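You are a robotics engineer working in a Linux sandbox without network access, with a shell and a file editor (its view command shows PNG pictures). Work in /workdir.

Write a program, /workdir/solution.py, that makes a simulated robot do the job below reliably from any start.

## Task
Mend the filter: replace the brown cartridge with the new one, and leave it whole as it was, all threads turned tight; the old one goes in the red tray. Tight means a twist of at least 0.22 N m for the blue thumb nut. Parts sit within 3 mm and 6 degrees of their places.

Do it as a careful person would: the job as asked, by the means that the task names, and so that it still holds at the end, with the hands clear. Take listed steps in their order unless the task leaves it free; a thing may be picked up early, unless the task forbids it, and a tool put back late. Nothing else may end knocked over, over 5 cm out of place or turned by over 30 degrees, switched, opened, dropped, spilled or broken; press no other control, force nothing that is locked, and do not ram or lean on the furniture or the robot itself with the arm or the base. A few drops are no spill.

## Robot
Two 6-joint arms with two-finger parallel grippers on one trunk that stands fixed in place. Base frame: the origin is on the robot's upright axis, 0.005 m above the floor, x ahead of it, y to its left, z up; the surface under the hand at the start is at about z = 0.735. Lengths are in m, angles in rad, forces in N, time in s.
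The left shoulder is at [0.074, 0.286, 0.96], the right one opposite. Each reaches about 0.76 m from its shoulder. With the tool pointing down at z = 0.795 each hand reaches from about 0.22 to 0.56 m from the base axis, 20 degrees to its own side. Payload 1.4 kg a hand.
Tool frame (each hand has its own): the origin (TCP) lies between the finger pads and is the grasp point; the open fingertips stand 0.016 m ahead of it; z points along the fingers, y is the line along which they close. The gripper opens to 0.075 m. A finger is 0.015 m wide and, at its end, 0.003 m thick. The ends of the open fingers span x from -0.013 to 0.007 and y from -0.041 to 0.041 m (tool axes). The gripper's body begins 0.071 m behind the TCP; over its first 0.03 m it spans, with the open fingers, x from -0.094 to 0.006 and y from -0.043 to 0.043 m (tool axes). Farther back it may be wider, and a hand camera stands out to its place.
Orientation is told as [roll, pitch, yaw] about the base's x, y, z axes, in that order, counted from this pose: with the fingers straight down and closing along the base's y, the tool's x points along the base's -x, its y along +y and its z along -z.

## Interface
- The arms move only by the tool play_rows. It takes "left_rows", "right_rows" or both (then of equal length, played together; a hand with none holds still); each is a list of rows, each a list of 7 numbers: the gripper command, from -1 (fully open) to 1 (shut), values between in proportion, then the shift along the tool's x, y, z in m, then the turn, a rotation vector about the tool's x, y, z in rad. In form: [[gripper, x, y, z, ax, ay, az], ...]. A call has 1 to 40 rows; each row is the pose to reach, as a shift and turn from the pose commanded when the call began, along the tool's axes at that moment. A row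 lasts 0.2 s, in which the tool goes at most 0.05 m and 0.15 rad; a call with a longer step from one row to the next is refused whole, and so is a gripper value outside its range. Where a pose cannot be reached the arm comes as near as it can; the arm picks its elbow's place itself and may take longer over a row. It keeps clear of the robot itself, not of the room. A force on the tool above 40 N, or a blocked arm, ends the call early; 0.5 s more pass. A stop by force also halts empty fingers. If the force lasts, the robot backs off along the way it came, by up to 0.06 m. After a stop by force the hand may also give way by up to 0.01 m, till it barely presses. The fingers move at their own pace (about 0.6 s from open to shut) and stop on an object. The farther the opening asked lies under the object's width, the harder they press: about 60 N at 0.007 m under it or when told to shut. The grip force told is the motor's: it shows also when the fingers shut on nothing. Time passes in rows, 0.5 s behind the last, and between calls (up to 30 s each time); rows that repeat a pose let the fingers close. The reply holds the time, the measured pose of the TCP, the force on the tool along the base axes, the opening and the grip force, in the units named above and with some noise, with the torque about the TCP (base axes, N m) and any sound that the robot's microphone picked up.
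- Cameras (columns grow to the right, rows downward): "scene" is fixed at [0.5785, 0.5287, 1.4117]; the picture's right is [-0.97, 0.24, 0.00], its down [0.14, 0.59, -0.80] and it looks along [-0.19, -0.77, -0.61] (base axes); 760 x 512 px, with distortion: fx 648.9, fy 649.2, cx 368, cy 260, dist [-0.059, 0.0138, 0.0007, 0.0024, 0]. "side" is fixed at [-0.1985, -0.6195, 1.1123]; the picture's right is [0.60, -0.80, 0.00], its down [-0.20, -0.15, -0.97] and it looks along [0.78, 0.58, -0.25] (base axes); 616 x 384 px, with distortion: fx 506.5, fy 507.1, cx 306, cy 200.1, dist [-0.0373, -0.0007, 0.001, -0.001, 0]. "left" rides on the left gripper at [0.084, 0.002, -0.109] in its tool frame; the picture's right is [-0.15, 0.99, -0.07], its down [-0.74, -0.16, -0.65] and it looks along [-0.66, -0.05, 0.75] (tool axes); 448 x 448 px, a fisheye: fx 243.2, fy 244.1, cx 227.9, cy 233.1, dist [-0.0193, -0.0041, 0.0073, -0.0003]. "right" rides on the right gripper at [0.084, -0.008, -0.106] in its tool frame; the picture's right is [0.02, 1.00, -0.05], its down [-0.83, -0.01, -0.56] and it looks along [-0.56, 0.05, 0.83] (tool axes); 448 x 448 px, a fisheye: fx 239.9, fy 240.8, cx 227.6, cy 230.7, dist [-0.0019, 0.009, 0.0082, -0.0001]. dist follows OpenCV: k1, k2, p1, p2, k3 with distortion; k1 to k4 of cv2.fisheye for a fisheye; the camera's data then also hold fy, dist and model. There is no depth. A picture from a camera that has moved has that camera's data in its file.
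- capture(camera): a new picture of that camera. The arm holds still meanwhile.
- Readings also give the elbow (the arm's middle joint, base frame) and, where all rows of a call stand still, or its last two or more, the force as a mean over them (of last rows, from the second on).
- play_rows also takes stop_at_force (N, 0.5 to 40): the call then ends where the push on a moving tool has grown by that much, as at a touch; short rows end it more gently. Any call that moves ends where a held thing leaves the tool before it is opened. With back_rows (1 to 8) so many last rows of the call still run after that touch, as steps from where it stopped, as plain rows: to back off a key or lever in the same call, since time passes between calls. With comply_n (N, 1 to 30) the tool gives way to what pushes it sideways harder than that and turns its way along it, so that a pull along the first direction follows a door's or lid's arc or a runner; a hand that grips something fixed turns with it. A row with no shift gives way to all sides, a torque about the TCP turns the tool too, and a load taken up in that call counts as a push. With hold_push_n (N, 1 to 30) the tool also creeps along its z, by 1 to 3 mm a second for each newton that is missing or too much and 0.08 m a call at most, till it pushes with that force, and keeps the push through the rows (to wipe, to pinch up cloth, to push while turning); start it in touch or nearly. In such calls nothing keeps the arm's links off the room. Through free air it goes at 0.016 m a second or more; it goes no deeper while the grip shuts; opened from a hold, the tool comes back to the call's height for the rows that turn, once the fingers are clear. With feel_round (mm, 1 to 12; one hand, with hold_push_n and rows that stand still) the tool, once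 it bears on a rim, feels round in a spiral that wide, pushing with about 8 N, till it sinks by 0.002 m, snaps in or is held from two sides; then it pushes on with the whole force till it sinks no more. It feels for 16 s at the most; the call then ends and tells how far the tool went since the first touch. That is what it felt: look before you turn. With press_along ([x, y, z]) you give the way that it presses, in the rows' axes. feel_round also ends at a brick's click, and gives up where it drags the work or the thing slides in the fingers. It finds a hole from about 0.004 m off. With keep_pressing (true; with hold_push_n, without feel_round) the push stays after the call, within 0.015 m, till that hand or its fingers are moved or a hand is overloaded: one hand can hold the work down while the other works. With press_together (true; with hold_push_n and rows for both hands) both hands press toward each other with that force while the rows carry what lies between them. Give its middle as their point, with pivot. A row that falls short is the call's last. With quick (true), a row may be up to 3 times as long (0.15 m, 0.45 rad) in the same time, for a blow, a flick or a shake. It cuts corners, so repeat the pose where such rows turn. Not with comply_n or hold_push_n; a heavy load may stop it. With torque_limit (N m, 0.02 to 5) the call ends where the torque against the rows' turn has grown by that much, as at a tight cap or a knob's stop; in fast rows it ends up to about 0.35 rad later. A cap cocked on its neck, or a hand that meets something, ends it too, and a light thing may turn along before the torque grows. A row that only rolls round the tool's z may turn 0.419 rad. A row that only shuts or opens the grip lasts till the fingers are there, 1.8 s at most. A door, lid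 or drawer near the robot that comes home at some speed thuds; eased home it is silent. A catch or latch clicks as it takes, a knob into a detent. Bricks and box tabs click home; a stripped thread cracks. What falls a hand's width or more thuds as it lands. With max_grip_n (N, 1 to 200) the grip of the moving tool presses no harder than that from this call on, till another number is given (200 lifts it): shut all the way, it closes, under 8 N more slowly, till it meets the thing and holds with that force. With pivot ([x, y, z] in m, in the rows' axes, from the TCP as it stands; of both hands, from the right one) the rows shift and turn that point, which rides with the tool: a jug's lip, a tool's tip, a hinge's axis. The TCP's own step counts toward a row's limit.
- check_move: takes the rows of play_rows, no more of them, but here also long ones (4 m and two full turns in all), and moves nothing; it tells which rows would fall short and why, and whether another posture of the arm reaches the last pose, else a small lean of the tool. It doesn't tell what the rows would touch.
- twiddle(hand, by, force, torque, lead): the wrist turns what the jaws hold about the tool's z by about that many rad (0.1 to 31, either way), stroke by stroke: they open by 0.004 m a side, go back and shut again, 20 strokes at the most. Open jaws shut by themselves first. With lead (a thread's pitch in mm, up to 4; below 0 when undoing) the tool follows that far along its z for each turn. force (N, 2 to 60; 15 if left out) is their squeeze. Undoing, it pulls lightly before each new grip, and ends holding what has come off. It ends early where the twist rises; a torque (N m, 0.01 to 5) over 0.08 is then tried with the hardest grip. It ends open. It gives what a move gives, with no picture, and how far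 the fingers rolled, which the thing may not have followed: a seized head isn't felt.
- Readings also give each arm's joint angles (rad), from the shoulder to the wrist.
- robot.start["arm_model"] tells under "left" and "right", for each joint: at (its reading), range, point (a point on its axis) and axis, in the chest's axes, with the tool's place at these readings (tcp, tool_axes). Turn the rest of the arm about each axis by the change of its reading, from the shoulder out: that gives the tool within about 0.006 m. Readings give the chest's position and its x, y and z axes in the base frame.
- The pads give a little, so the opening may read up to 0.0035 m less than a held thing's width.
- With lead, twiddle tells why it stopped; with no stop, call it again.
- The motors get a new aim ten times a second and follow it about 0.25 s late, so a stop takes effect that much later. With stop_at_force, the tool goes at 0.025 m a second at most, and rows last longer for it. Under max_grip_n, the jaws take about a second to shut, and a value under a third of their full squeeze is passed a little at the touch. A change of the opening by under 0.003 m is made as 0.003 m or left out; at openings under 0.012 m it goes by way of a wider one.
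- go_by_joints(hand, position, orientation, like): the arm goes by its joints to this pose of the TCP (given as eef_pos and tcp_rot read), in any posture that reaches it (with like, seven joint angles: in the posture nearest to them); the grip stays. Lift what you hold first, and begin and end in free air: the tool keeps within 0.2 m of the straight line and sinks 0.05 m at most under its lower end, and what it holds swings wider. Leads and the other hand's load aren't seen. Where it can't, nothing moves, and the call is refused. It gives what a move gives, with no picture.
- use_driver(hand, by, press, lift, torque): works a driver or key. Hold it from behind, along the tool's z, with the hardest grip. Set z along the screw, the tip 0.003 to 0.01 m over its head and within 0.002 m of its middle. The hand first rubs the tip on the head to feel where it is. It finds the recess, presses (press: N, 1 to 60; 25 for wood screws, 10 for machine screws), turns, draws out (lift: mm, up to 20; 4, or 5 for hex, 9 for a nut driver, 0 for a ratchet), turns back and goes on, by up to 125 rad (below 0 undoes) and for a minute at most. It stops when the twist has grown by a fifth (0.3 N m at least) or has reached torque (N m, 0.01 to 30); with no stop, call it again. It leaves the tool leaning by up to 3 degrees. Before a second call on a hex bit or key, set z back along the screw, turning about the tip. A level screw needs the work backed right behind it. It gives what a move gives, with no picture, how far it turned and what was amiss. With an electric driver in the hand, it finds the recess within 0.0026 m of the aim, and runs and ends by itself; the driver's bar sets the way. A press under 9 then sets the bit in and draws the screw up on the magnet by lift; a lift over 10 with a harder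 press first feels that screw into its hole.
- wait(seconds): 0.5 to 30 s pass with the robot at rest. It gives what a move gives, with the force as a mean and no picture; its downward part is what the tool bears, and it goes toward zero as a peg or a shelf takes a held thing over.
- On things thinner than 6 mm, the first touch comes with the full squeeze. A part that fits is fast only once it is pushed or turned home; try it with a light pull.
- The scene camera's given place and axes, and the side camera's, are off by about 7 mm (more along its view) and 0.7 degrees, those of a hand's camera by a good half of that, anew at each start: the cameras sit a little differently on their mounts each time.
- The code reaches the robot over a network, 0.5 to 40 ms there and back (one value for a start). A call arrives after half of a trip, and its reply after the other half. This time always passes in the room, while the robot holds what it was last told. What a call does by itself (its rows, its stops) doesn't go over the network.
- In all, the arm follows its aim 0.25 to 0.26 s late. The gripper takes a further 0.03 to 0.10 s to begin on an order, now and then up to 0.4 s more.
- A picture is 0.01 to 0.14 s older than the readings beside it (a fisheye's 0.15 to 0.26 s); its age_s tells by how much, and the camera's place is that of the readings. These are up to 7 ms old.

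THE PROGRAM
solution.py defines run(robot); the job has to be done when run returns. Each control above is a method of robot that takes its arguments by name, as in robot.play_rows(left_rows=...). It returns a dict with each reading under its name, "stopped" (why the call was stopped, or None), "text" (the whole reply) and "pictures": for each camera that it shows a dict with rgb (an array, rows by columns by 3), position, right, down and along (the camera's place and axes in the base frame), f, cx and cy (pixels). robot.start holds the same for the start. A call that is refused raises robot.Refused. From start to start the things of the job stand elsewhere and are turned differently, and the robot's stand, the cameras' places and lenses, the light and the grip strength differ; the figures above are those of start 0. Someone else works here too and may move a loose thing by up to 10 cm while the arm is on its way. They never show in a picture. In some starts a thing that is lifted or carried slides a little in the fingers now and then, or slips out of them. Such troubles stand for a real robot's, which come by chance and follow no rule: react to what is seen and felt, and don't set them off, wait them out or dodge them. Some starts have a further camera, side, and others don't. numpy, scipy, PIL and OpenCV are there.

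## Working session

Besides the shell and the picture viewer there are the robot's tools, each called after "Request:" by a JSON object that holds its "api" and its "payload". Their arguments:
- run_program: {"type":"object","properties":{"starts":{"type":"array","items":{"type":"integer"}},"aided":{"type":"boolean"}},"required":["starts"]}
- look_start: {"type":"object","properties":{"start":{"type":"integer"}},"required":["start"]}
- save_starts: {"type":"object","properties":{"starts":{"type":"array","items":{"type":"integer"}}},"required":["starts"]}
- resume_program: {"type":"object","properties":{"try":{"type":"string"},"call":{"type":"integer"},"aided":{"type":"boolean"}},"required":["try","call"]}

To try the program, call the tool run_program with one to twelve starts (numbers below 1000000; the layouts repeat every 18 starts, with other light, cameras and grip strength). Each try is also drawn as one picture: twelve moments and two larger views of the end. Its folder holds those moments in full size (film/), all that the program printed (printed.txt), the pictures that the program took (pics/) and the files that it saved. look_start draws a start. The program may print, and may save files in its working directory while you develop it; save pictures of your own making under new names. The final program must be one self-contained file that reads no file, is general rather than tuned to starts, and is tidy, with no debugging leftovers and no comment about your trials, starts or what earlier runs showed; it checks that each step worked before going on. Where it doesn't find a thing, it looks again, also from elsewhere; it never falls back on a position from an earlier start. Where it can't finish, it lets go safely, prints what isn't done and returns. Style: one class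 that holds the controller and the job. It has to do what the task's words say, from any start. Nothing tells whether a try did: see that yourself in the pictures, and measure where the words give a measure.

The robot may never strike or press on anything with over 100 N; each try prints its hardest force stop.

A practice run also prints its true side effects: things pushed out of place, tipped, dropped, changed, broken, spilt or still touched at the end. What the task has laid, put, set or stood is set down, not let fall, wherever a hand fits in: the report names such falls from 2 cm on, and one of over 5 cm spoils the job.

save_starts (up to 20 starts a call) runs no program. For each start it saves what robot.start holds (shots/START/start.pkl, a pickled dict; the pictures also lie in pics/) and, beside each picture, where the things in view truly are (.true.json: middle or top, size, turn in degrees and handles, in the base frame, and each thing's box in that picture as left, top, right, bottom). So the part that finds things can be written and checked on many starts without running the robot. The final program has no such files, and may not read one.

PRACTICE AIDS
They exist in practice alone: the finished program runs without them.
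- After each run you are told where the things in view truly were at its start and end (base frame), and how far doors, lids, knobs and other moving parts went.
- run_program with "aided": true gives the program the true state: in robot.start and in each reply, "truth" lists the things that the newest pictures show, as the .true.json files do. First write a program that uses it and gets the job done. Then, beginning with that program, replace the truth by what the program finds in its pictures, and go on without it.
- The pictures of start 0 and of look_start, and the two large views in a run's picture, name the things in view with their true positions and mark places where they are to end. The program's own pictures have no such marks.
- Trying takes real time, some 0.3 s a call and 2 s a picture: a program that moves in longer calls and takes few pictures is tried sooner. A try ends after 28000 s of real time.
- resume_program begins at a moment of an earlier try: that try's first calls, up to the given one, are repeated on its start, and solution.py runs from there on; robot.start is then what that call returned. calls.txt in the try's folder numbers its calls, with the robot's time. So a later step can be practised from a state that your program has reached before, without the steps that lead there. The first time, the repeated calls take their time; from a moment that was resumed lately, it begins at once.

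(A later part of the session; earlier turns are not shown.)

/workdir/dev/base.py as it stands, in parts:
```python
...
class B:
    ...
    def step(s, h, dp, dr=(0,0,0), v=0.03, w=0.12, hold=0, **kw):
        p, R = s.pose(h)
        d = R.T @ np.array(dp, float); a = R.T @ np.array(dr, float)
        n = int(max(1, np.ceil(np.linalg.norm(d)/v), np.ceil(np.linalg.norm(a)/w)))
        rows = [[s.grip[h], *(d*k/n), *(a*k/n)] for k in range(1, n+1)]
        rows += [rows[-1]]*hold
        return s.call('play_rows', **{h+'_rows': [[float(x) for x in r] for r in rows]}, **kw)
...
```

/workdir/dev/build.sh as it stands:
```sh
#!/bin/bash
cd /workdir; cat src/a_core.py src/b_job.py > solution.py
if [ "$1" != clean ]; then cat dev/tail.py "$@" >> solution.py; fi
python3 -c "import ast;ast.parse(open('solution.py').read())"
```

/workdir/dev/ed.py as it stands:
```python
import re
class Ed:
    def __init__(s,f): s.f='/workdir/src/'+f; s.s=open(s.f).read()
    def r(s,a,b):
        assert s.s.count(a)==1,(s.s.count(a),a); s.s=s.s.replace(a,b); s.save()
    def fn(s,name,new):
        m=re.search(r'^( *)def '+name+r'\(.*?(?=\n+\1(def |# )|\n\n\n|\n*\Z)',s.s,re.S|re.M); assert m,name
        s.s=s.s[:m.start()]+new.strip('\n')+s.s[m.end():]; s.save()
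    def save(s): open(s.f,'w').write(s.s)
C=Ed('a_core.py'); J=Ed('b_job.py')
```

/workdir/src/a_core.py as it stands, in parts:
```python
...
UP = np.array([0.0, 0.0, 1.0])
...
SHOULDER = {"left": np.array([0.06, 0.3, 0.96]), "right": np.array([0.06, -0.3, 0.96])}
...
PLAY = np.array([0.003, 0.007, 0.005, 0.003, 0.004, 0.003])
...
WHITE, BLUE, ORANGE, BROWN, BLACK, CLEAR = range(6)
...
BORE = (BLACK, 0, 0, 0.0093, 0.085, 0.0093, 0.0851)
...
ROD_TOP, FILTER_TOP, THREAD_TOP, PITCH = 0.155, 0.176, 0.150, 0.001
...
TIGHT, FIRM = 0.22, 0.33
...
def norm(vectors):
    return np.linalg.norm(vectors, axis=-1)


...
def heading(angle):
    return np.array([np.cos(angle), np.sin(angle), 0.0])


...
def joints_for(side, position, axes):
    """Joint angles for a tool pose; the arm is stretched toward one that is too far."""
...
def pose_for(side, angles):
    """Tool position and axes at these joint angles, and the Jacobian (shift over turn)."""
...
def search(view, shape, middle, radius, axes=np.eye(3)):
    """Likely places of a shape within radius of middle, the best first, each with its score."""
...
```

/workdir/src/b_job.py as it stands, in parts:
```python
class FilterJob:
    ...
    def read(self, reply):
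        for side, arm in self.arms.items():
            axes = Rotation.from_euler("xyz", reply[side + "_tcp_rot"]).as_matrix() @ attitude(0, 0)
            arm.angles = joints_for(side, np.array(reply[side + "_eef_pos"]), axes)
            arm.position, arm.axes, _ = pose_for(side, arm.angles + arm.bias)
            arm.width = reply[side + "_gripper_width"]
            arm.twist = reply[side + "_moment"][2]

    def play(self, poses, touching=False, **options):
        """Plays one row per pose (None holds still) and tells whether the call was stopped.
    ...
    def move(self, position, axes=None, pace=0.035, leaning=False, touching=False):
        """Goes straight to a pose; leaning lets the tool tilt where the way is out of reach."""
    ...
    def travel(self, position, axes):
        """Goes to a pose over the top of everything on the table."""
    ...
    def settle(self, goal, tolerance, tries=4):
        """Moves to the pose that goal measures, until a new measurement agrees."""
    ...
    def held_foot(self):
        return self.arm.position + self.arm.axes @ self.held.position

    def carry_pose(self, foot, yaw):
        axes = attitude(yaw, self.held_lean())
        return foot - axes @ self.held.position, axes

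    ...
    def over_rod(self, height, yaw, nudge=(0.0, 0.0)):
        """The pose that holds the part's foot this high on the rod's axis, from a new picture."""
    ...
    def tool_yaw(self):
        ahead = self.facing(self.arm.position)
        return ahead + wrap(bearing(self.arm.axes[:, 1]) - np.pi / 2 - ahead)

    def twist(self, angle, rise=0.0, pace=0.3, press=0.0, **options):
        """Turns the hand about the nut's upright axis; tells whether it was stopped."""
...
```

View /workdir/pics/o.png

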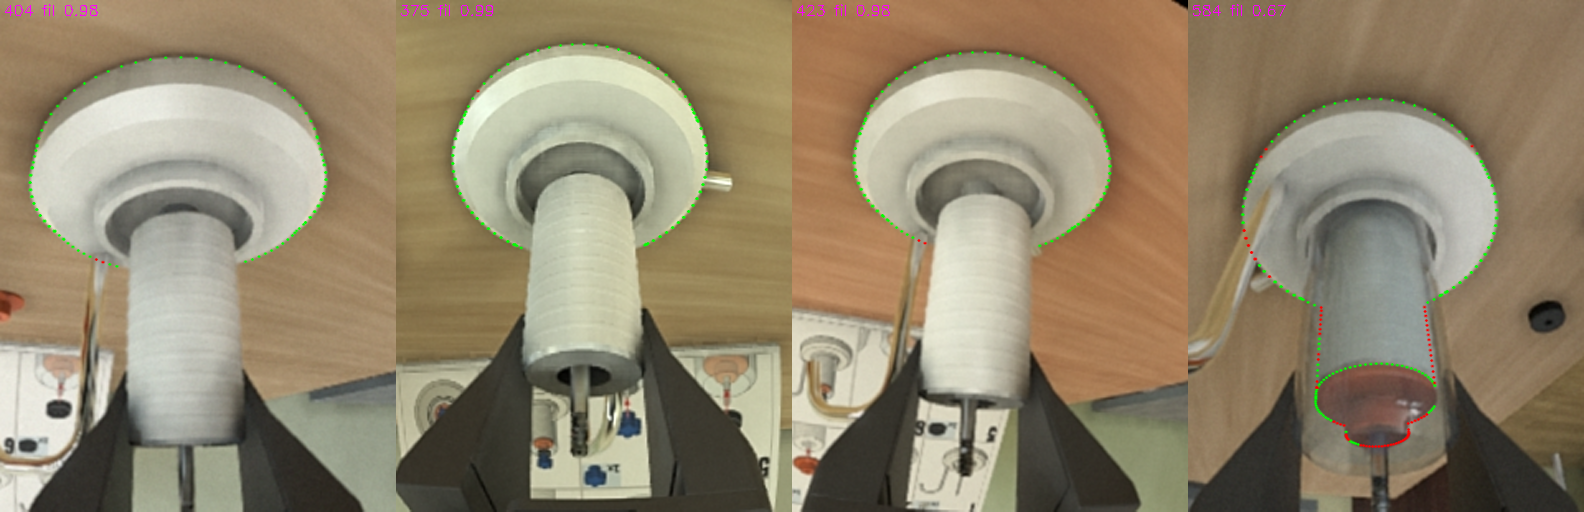

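```bash
cd /workdir && PYTHONPATH=dev python3 - <<'E'
from ed import *
J.r('''    def play(self, poses, touching=False, **options):''','''    def play(self, poses, touching=False, trim=None, **options):''')
J.r('''        Each joint is led by its friction's play. What then remains of the miss is taken as sag and
        made up for in the next move, unless the hand is touching something.
''','''        Each joint is led by its friction's play, or by trim where that is given. What then remains of
        the miss is taken as sag and made up for in the next move, unless the hand is touching something.
''')
J.r("                aim = angles + lead\n","                aim = angles + (lead if trim is None else trim)\n")
J.fn('lower','''
    def lower(self, position, axes, depth):
        """Sinks from a pose in small steps, by depth at most; tells whether something came to bear the hand.

        The two joints with the least friction steer the held part back onto its line after each step.
        """
        arm, offset = self.arm, self.held.position / 2
        down = joints_for(arm.side, position - 0.005 * UP, axes) - joints_for(arm.side, position, axes)
        trim = np.clip(np.clip(arm.slack, -PLAY, PLAY) + 3 * down, -PLAY, PLAY)
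        heights = [arm.position[2]] * 2
        for sunk in np.arange(0.002, depth + self.give() + 0.006, 0.002):
            self.play([(position - sunk * UP, axes)], touching=True, trim=trim)
            heights.append(arm.position[2])
            if heights[-1] - position[2] + sunk > self.give() and heights[-3] - heights[-1] < 0.0016:
                return True
            miss = position + axes @ offset - arm.position - arm.axes @ offset
            slopes = pose_for(arm.side, arm.angles + arm.bias)[2][:2, [0, 3]]
            trim[[0, 3]] = np.clip(trim[[0, 3]] + 0.7 * np.linalg.solve(slopes, miss[:2]), -0.012, 0.012)
        return False

    def give(self):
        """How far the aim must lie under the hand for a push of a few newtons."""
        return 0.012 * norm((self.arm.position - SHOULDER[self.arm.side])[:2])
''')
J.fn('rub','''
    def rub(self, position, axes, radius):
        """Circles round a pose under a light push, so that the held part can find its way onto what it rests on."""
        middle = np.r_[position[:2], self.arm.position[2] - self.give() - 0.001]
        radii = radius * np.r_[np.linspace(0, 1, 20), np.linspace(1, 0, 8)]
        self.play([(middle + out * heading(row), axes) for row, out in enumerate(radii)] + [None], touching=True)
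''')
J.fn('thread_on','''
    def thread_on(self, yaw, seat):
        """Slides the held part down the rod to this height; where it stays caught, it starts anew a little aside."""
        arm, name = self.arm, self.held.name
        catch = CATCH.get(name, ROD_TOP)
        for nudge in 0.0015 * np.array([(0, 0), (0, 0), (-1, 0), (1, 0), (0, 1), (0, -1), (-2, 0), (2, 0)]):
            self.travel(*self.carry_pose(self.places["filter"] + (ROD_TOP + 0.025) * UP, yaw))
            self.settle(lambda: self.over_rod(ROD_TOP + 0.016, yaw), 0.003)
            for height in (0.125, 0.08):
                if height > catch:
                    self.settle(lambda: self.over_rod(height, yaw), 0.003, tries=2)
            pose = self.settle(lambda: self.over_rod(catch + 0.009, yaw, nudge), 0.0015, tries=3)
            for radius in (0.0025, 0.004, 0.0):
                self.lower(np.r_[pose[0][:2], arm.position[2]], pose[1], self.rod_height() - seat + 0.004)
                pose = self.over_rod(seat, yaw, nudge)
                if self.rod_height() < seat + SEATED_WITHIN.get(name, 0.007):
                    return
                if radius:
                    self.rub(*pose, radius)
            self.move(arm.position + (ROD_TOP + 0.012 - self.rod_height()) * UP, pace=0.008, touching=True)
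        raise RuntimeError(f"the {name} does not go down the rod")

    def rod_height(self):
        return (self.held_foot() - self.places["filter"])[2]
''')
C.r('''SPOUT = np''','''CATCH = {"flask": 0.051, "new cartridge": 0.043}
SEATED_WITHIN = {"nut": 0.002, "flask": 0.0045}
SPOUT = np''')
C.r('''"new cartridge": [(WHITE, 0, 0, 0.0215, 0.0, 0.0215, 0.084), (WHITE, 0, 0, 0.0215, 0.084, 0.0205, 0.085), BORE]''','''"new cartridge": [(WHITE, 0, 0, 0.0217, 0.0, 0.0217, 0.084), (WHITE, 0, 0, 0.0217, 0.084, 0.0205, 0.085), BORE]''')
J.fn('tighten','''
    def tighten(self, low, drag):
        """Turns the nut on in small steps; tells whether it came to bear a firm twist beyond the wrist's drag."""
        twists = []
        while self.tool_yaw() > low and len(twists) < 40:
            self.twist(-0.05 - 0.1 * max(twists + [0.0]), pace=0.11)
            twists.append(self.arm.twist - drag)
            firm = len(twists) >= 3 and np.mean(twists[-3:]) > FIRM
            base_turns_along = len(twists) >= 8 and np.mean(twists[-8:-4]) > TIGHT + 0.1 < np.mean(twists[-4:])
            if firm or base_turns_along:
                return True
        return False
''')
C.r("TIGHT, FIRM = 0.22, 0.33","TIGHT, FIRM = 0.22, 0.4")
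E
dev/build.sh; cat > dev/sum.py <<'E'
import sys,re,pickle,numpy as np
for r in sys.argv[1:]:
    s=open('/workdir/runs/%s/dbg.txt'%r).read().split('\n'); out=[r]; cur=None; C={}
    for l in s:
        m=re.match(r'(\d+) \d+ +> (thread_on|take) ?([a-z ]*)',l)
        if m and m[2]=='take': cur=m[3].strip()[:3]
        if m and m[2]=='thread_on': C.setdefault(cur,[m[1],0,0])
        if '> rub' in l: C[cur][1]+=1
        if re.search(r'SOUND|! (play|take|mount|park|survey|discard|recover)|close_on False|Traceback|> recover',l) or ('STOPPED' in l and 'torque' not in l): out.append(re.sub(r'^(\d+) \d+ +',r'\1:',l)[:70]+'(%s);'%cur)
    print(*out,*['%s@%s rub%d'%(k,v[0],v[1]) for k,v in C.items()])
    T=[i for i,l in enumerate(s) if '> tighten' in l]
    if T:
        y=[re.search(r'<filter (.*) z.* y(\S+)',l).groups() for l in s if '<filter' in l and 'SURVEY' not in l]
        print('    T',len(T),'drag',s[T[-1]].split()[-1],*[l.split()[-1][1:4] for l in s[T[-1]:] if '.play 2' in l][-12:],y and (y[0],y[-1]))
E
```

```text
(no output)
```

Request:
{"api": "run_program", "payload": {"starts": [2,3,4,6,7,8,9,10], "aided": true}}

```text
start 2: the program ran to its end; ended at 845 s after 751 calls; force stops 0; side effects: none; picture: runs/016_start2/film.png
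truly, at the start (base frame, m): white filter base middle [0.452, 0.362, 0.808], turned -47.0 degrees; new cartridge middle [0.424, 0.575, 0.773], turned -60.0 degrees; orange pressure plate middle [0.435, 0.362, 0.849], turned -47.0 degrees; clear flask middle [0.435, 0.362, 0.81], turned -47.0 degrees; black sealing washer middle [0.435, 0.362, 0.869], turned -47.0 degrees; blue thumb nut middle [0.435, 0.362, 0.887], turned -47.0 degrees; brown cartridge middle [0.435, 0.362, 0.799], turned -47.0 degrees; scrap top [0.525, 0.159, 0.734], turned 41.0 degrees; binder clip middle [0.216, 0.202, 0.746], turned 158.0 degrees; red tray middle [0.525, 0.159, 0.744], turned 41.0 degrees
truly, at the end (base frame, m): white filter base middle [0.451, 0.362, 0.808], turned -47.0 degrees; new cartridge middle [0.435, 0.362, 0.799], turned -89.0 degrees; orange pressure plate middle [0.435, 0.362, 0.849], turned -49.0 degrees; clear flask middle [0.435, 0.362, 0.81], turned -47.0 degrees; black sealing washer middle [0.435, 0.362, 0.869], turned -98.0 degrees; blue thumb nut middle [0.435, 0.362, 0.887], turned 90.0 degrees; brown cartridge middle [0.528, 0.159, 0.777], turned -113.0 degrees; scrap top [0.525, 0.158, 0.734], turned 41.0 degrees; binder clip middle [0.216, 0.202, 0.746], turned 158.0 degrees
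The filter is mended and the old cartridge is in the tray.

start 3: the program ran to its end; ended at 862 s after 768 calls; force stops 0; side effects: none; picture: runs/016_start3/film.png
truly, at the start (base frame, m): white filter base middle [0.529, 0.294, 0.811], turned -131.0 degrees; new cartridge middle [0.508, 0.426, 0.776], turned -22.0 degrees; orange pressure plate middle [0.526, 0.311, 0.852], turned -131.0 degrees; clear flask middle [0.526, 0.311, 0.813], turned -131.0 degrees; black sealing washer middle [0.526, 0.311, 0.872], turned -131.0 degrees; blue thumb nut middle [0.526, 0.311, 0.89], turned -131.0 degrees; brown cartridge middle [0.526, 0.311, 0.802], turned -131.0 degrees; scrap top [0.525, -0.111, 0.737], turned -104.0 degrees; red tray middle [0.525, -0.111, 0.747], turned -104.0 degrees; binder clip middle [0.181, 0.247, 0.742], turned -72.0 degrees
truly, at the end (base frame, m): white filter base middle [0.528, 0.294, 0.811], turned -131.0 degrees; new cartridge middle [0.526, 0.311, 0.802], turned -87.0 degrees; orange pressure plate middle [0.526, 0.311, 0.852], turned -136.0 degrees; clear flask middle [0.526, 0.311, 0.813], turned -130.0 degrees; black sealing washer middle [0.526, 0.311, 0.872], turned -139.0 degrees; blue thumb nut middle [0.526, 0.311, 0.89], turned 15.0 degrees; brown cartridge middle [0.536, -0.121, 0.78], turned -144.0 degrees; scrap top [0.525, -0.111, 0.737], turned -104.0 degrees; binder clip middle [0.181, 0.247, 0.742], turned -72.0 degrees
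The filter is mended and the old cartridge is in the tray.

start 4: the program ran to its end; ended at 825 s after 707 calls; force stops 0; side effects: none; picture: runs/016_start4/film.png
truly, at the start (base frame, m): white filter base middle [0.461, 0.221, 0.817], turned 16.0 degrees; new cartridge middle [0.535, 0.464, 0.782], turned -100.0 degrees; orange pressure plate middle [0.454, 0.206, 0.858], turned 16.0 degrees; clear flask middle [0.454, 0.206, 0.819], turned 16.0 degrees; black sealing washer middle [0.454, 0.206, 0.878], turned 16.0 degrees; blue thumb nut middle [0.454, 0.206, 0.897], turned 154.0 degrees; brown cartridge middle [0.454, 0.206, 0.808], turned 16.0 degrees; scrap top [0.514, -0.124, 0.743], turned -83.0 degrees; red tray middle [0.514, -0.124, 0.753], turned -83.0 degrees; binder clip middle [0.169, 0.195, 0.748], turned -60.0 degrees; leaflet middle [0.71, 0.196, 0.872], turned -84.0 degrees
truly, at the end (base frame, m): white filter base middle [0.462, 0.221, 0.817], turned 15.0 degrees; new cartridge middle [0.454, 0.205, 0.808], turned -132.0 degrees; orange pressure plate middle [0.454, 0.206, 0.858], turned 21.0 degrees; clear flask middle [0.455, 0.205, 0.819], turned 15.0 degrees; black sealing washer middle [0.455, 0.205, 0.878], turned 15.0 degrees; blue thumb nut middle [0.454, 0.206, 0.896], turned 128.0 degrees; brown cartridge middle [0.526, -0.136, 0.786], turned -13.0 degrees; scrap top [0.514, -0.124, 0.743], turned -83.0 degrees; binder clip middle [0.169, 0.195, 0.748], turned -60.0 degrees
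The filter is mended and the old cartridge is in the tray.

start 6: the program ran to its end; ended at 413 s after 340 calls; force stops 0; side effects: none; picture: runs/016_start6/film.png
truly, at the start (base frame, m): white filter base middle [0.412, 0.098, 0.81], turned -104.0 degrees; new cartridge middle [0.563, 0.327, 0.775], turned 98.0 degrees; orange pressure plate middle [0.403, 0.112, 0.851], turned -104.0 degrees; clear flask middle [0.403, 0.112, 0.812], turned -104.0 degrees; black sealing washer middle [0.403, 0.112, 0.871], turned -104.0 degrees; blue thumb nut middle [0.403, 0.112, 0.889], turned -104.0 degrees; brown cartridge middle [0.403, 0.112, 0.801], turned -104.0 degrees; scrap top [0.48, -0.12, 0.736], turned -90.0 degrees; binder clip middle [0.272, 0.281, 0.741], turned -72.0 degrees; red tray middle [0.48, -0.12, 0.746], turned -90.0 degrees
truly, at the end (base frame, m): white filter base middle [0.412, 0.098, 0.81], turned -104.0 degrees; new cartridge middle [0.559, 0.326, 0.775], turned 105.0 degrees; orange pressure plate middle [0.485, 0.253, 0.74], turned -93.0 degrees; clear flask middle [0.266, 0.044, 0.786], turned -136.0 degrees; black sealing washer middle [0.405, 0.278, 0.737], turned -77.0 degrees; blue thumb nut middle [0.327, -0.017, 0.745], turned -49.0 degrees; brown cartridge middle [0.488, -0.129, 0.779], turned -117.0 degrees; leaflet middle [0.827, 0.313, 0.865], turned -111.0 degrees; binder clip middle [0.272, 0.281, 0.741], turned -72.0 degrees
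Stopped because InterruptedError(). Not done: fit the new cartridge; fit the plate; fit the flask; fit the washer; fit the nut.

start 7: the program ran to its end; ended at 919 s after 775 calls; force stops 0; side effects: none; picture: runs/016_start7/film.png
truly, at the start (base frame, m): white filter base middle [0.522, 0.332, 0.808], turned -115.0 degrees; new cartridge middle [0.349, 0.531, 0.773], turned 56.0 degrees; orange pressure plate middle [0.515, 0.347, 0.849], turned -115.0 degrees; clear flask middle [0.515, 0.347, 0.81], turned -115.0 degrees; black sealing washer middle [0.515, 0.347, 0.869], turned -115.0 degrees; blue thumb nut middle [0.515, 0.347, 0.887], turned -115.0 degrees; brown cartridge middle [0.515, 0.347, 0.799], turned -115.0 degrees; scrap top [0.506, -0.071, 0.734], turned -76.0 degrees; red tray middle [0.506, -0.071, 0.744], turned -76.0 degrees; binder clip middle [0.163, 0.195, 0.739], turned -15.0 degrees
truly, at the end (base frame, m): white filter base middle [0.522, 0.333, 0.808], turned -117.0 degrees; new cartridge middle [0.516, 0.348, 0.799], turned -29.0 degrees; orange pressure plate middle [0.515, 0.348, 0.849], turned -1.0 degrees; clear flask middle [0.515, 0.349, 0.81], turned -116.0 degrees; black sealing washer middle [0.515, 0.349, 0.869], turned -117.0 degrees; blue thumb nut middle [0.515, 0.349, 0.887], turned 26.0 degrees; brown cartridge middle [0.514, -0.079, 0.777], turned -130.0 degrees; scrap top [0.506, -0.071, 0.734], turned -76.0 degrees
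The filter is mended and the old cartridge is in the tray.

start 8: the program ran to its end; ended at 811 s after 713 calls; force stops 0; side effects: none; picture: runs/016_start8/film.png
truly, at the start (base frame, m): white filter base middle [0.436, 0.29, 0.823], turned -137.0 degrees; new cartridge middle [0.696, 0.281, 0.788], turned 141.0 degrees; orange pressure plate middle [0.435, 0.307, 0.864], turned -137.0 degrees; clear flask middle [0.435, 0.307, 0.825], turned -137.0 degrees; black sealing washer middle [0.435, 0.307, 0.884], turned -137.0 degrees; blue thumb nut middle [0.435, 0.307, 0.903], turned -115.0 degrees; brown cartridge middle [0.435, 0.307, 0.814], turned -137.0 degrees; scrap top [0.502, -0.007, 0.749], turned -137.0 degrees; binder clip middle [0.233, 0.182, 0.754], turned -108.0 degrees; red tray middle [0.502, -0.007, 0.759], turned -137.0 degrees
truly, at the end (base frame, m): white filter base middle [0.436, 0.29, 0.823], turned -137.0 degrees; new cartridge middle [0.435, 0.307, 0.814], turned 113.0 degrees; orange pressure plate middle [0.435, 0.306, 0.864], turned -140.0 degrees; clear flask middle [0.436, 0.307, 0.825], turned -139.0 degrees; black sealing washer middle [0.436, 0.306, 0.884], turned -139.0 degrees; blue thumb nut middle [0.435, 0.307, 0.902], turned 178.0 degrees; brown cartridge middle [0.506, -0.008, 0.792], turned -112.0 degrees; scrap top [0.502, -0.007, 0.749], turned -137.0 degrees
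The filter is mended and the old cartridge is in the tray.

start 9: the program ran to its end; ended at 950 s after 812 calls; force stops 0; side effects: none; picture: runs/016_start9/film.png
truly, at the start (base frame, m): white filter base middle [0.464, 0.116, 0.819], turned -117.0 degrees; new cartridge middle [0.589, 0.207, 0.784], turned 155.0 degrees; orange pressure plate middle [0.458, 0.131, 0.861], turned -117.0 degrees; clear flask middle [0.458, 0.131, 0.822], turned -117.0 degrees; black sealing washer middle [0.458, 0.131, 0.881], turned -117.0 degrees; blue thumb nut middle [0.458, 0.131, 0.899], turned -117.0 degrees; brown cartridge middle [0.458, 0.131, 0.81], turned -117.0 degrees; scrap top [0.554, -0.248, 0.746], turned -110.0 degrees; binder clip middle [0.308, 0.078, 0.75], turned -43.0 degrees; red tray middle [0.554, -0.248, 0.756], turned -110.0 degrees
truly, at the end (base frame, m): white filter base middle [0.464, 0.117, 0.819], turned -118.0 degrees; new cartridge middle [0.459, 0.132, 0.81], turned 110.0 degrees; orange pressure plate middle [0.459, 0.132, 0.861], turned -118.0 degrees; clear flask middle [0.459, 0.133, 0.822], turned -117.0 degrees; black sealing washer middle [0.459, 0.132, 0.881], turned -118.0 degrees; blue thumb nut middle [0.458, 0.132, 0.899], turned 58.0 degrees; brown cartridge middle [0.56, -0.248, 0.788], turned -145.0 degrees; scrap top [0.554, -0.248, 0.746], turned -110.0 degrees
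The filter is mended and the old cartridge is in the tray.

start 10: the program ran to its end; ended at 799 s after 707 calls; force stops 0; side effects: none; picture: runs/016_start10/film.png
truly, at the start (base frame, m): white filter base middle [0.439, 0.211, 0.813], turned -87.0 degrees; new cartridge middle [0.479, 0.42, 0.778], turned 97.0 degrees; orange pressure plate middle [0.426, 0.221, 0.855], turned -87.0 degrees; clear flask middle [0.426, 0.221, 0.816], turned -87.0 degrees; black sealing washer middle [0.426, 0.221, 0.875], turned -87.0 degrees; blue thumb nut middle [0.426, 0.221, 0.895], turned -144.0 degrees; brown cartridge middle [0.426, 0.221, 0.804], turned -87.0 degrees; scrap top [0.485, -0.154, 0.74], turned -92.0 degrees; red tray middle [0.485, -0.154, 0.75], turned -92.0 degrees; binder clip middle [0.194, 0.102, 0.744], turned -110.0 degrees
truly, at the end (base frame, m): white filter base middle [0.44, 0.212, 0.813], turned -90.0 degrees; new cartridge middle [0.428, 0.222, 0.804], turned 44.0 degrees; orange pressure plate middle [0.427, 0.223, 0.855], turned -88.0 degrees; clear flask middle [0.428, 0.222, 0.816], turned -91.0 degrees; black sealing washer middle [0.427, 0.223, 0.875], turned -89.0 degrees; blue thumb nut middle [0.427, 0.223, 0.893], turned -3.0 degrees; brown cartridge middle [0.495, -0.167, 0.782], turned -122.0 degrees; scrap top [0.485, -0.154, 0.74], turned -92.0 degrees
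The filter is mended and the old cartridge is in the tray.
```

```bash
cd /workdir && python3 dev/sum.py $(ls runs | grep ^016)
```

```text
016_start10 new@288 rub0 pla@341 rub0 fla@407 rub0 was@465 rub0 nut@514 rub0
    T 2 drag 0.040 .11 .27 .30 .39 .41 .43 .36 .42 .35 .46 0.0 (('[0.439, 0.211]', '-87.0'), ('[0.44, 0.212]', '-90.0'))
016_start2 517:< close_on False(was); new@350 rub0 pla@405 rub0 fla@471 rub0 was@530 rub0 nut@582 rub1
    T 1 drag 0.050 .25 .28 .30 .34 .43 .41 .40 .45 .44 .45 .42 .00 (('[0.452, 0.362]', '-47.0'), ('[0.451, 0.362]', '-47.0'))
016_start3 443:< close_on False(fla); new@344 rub0 pla@399 rub0 fla@461 rub0 was@518 rub0 nut@571 rub1
    T 2 drag 0.040 .21 .30 .34 .30 .39 .36 .39 .42 .40 .44 .45 0.0 (('[0.529, 0.294]', '-131.0'), ('[0.528, 0.294]', '-131.0'))
016_start4 new@311 rub0 pla@367 rub0 fla@423 rub0 was@477 rub0 nut@524 rub2
    T 1 drag 0.040 .25 .30 .30 .29 .32 .39 .38 .43 .41 .46 .47 .01 (('[0.461, 0.221]', '16.0'), ('[0.462, 0.221]', '15.0'))
016_start6 340:STOPPED stopped in row 6 (left hand): the held thing left the tool(new); 340:! mount InterruptedError()(new); new@339 rub0
016_start7 408:< close_on False(pla); new@367 rub0 pla@426 rub0 fla@487 rub2 was@551 rub0 nut@600 rub0
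    T 1 drag 0.040 .29 .27 .30 .30 .35 .37 .41 .34 .43 .42 .49 0.0 (('[0.522, 0.332]', '-115.0'), ('[0.522, 0.333]', '-117.0'))
016_start8 new@307 rub0 pla@361 rub0 fla@424 rub0 was@484 rub0 nut@533 rub0
    T 2 drag 0.040 .33 .33 .32 .33 .38 .36 .40 .41 .41 .38 .44 0.0 (('[0.436, 0.29]', '-137.0'), ('[0.436, 0.29]', '-137.0'))
016_start9 617:< close_on False(nut); new@403 rub0 pla@462 rub0 fla@523 rub0 was@581 rub0 nut@630 rub0
    T 1 drag 0.050 .27 .29 .31 .33 .36 .28 .37 .40 .40 .43 .55 0.0 (('[0.464, 0.116]', '-117.0'), ('[0.464, 0.117]', '-118.0'))
```

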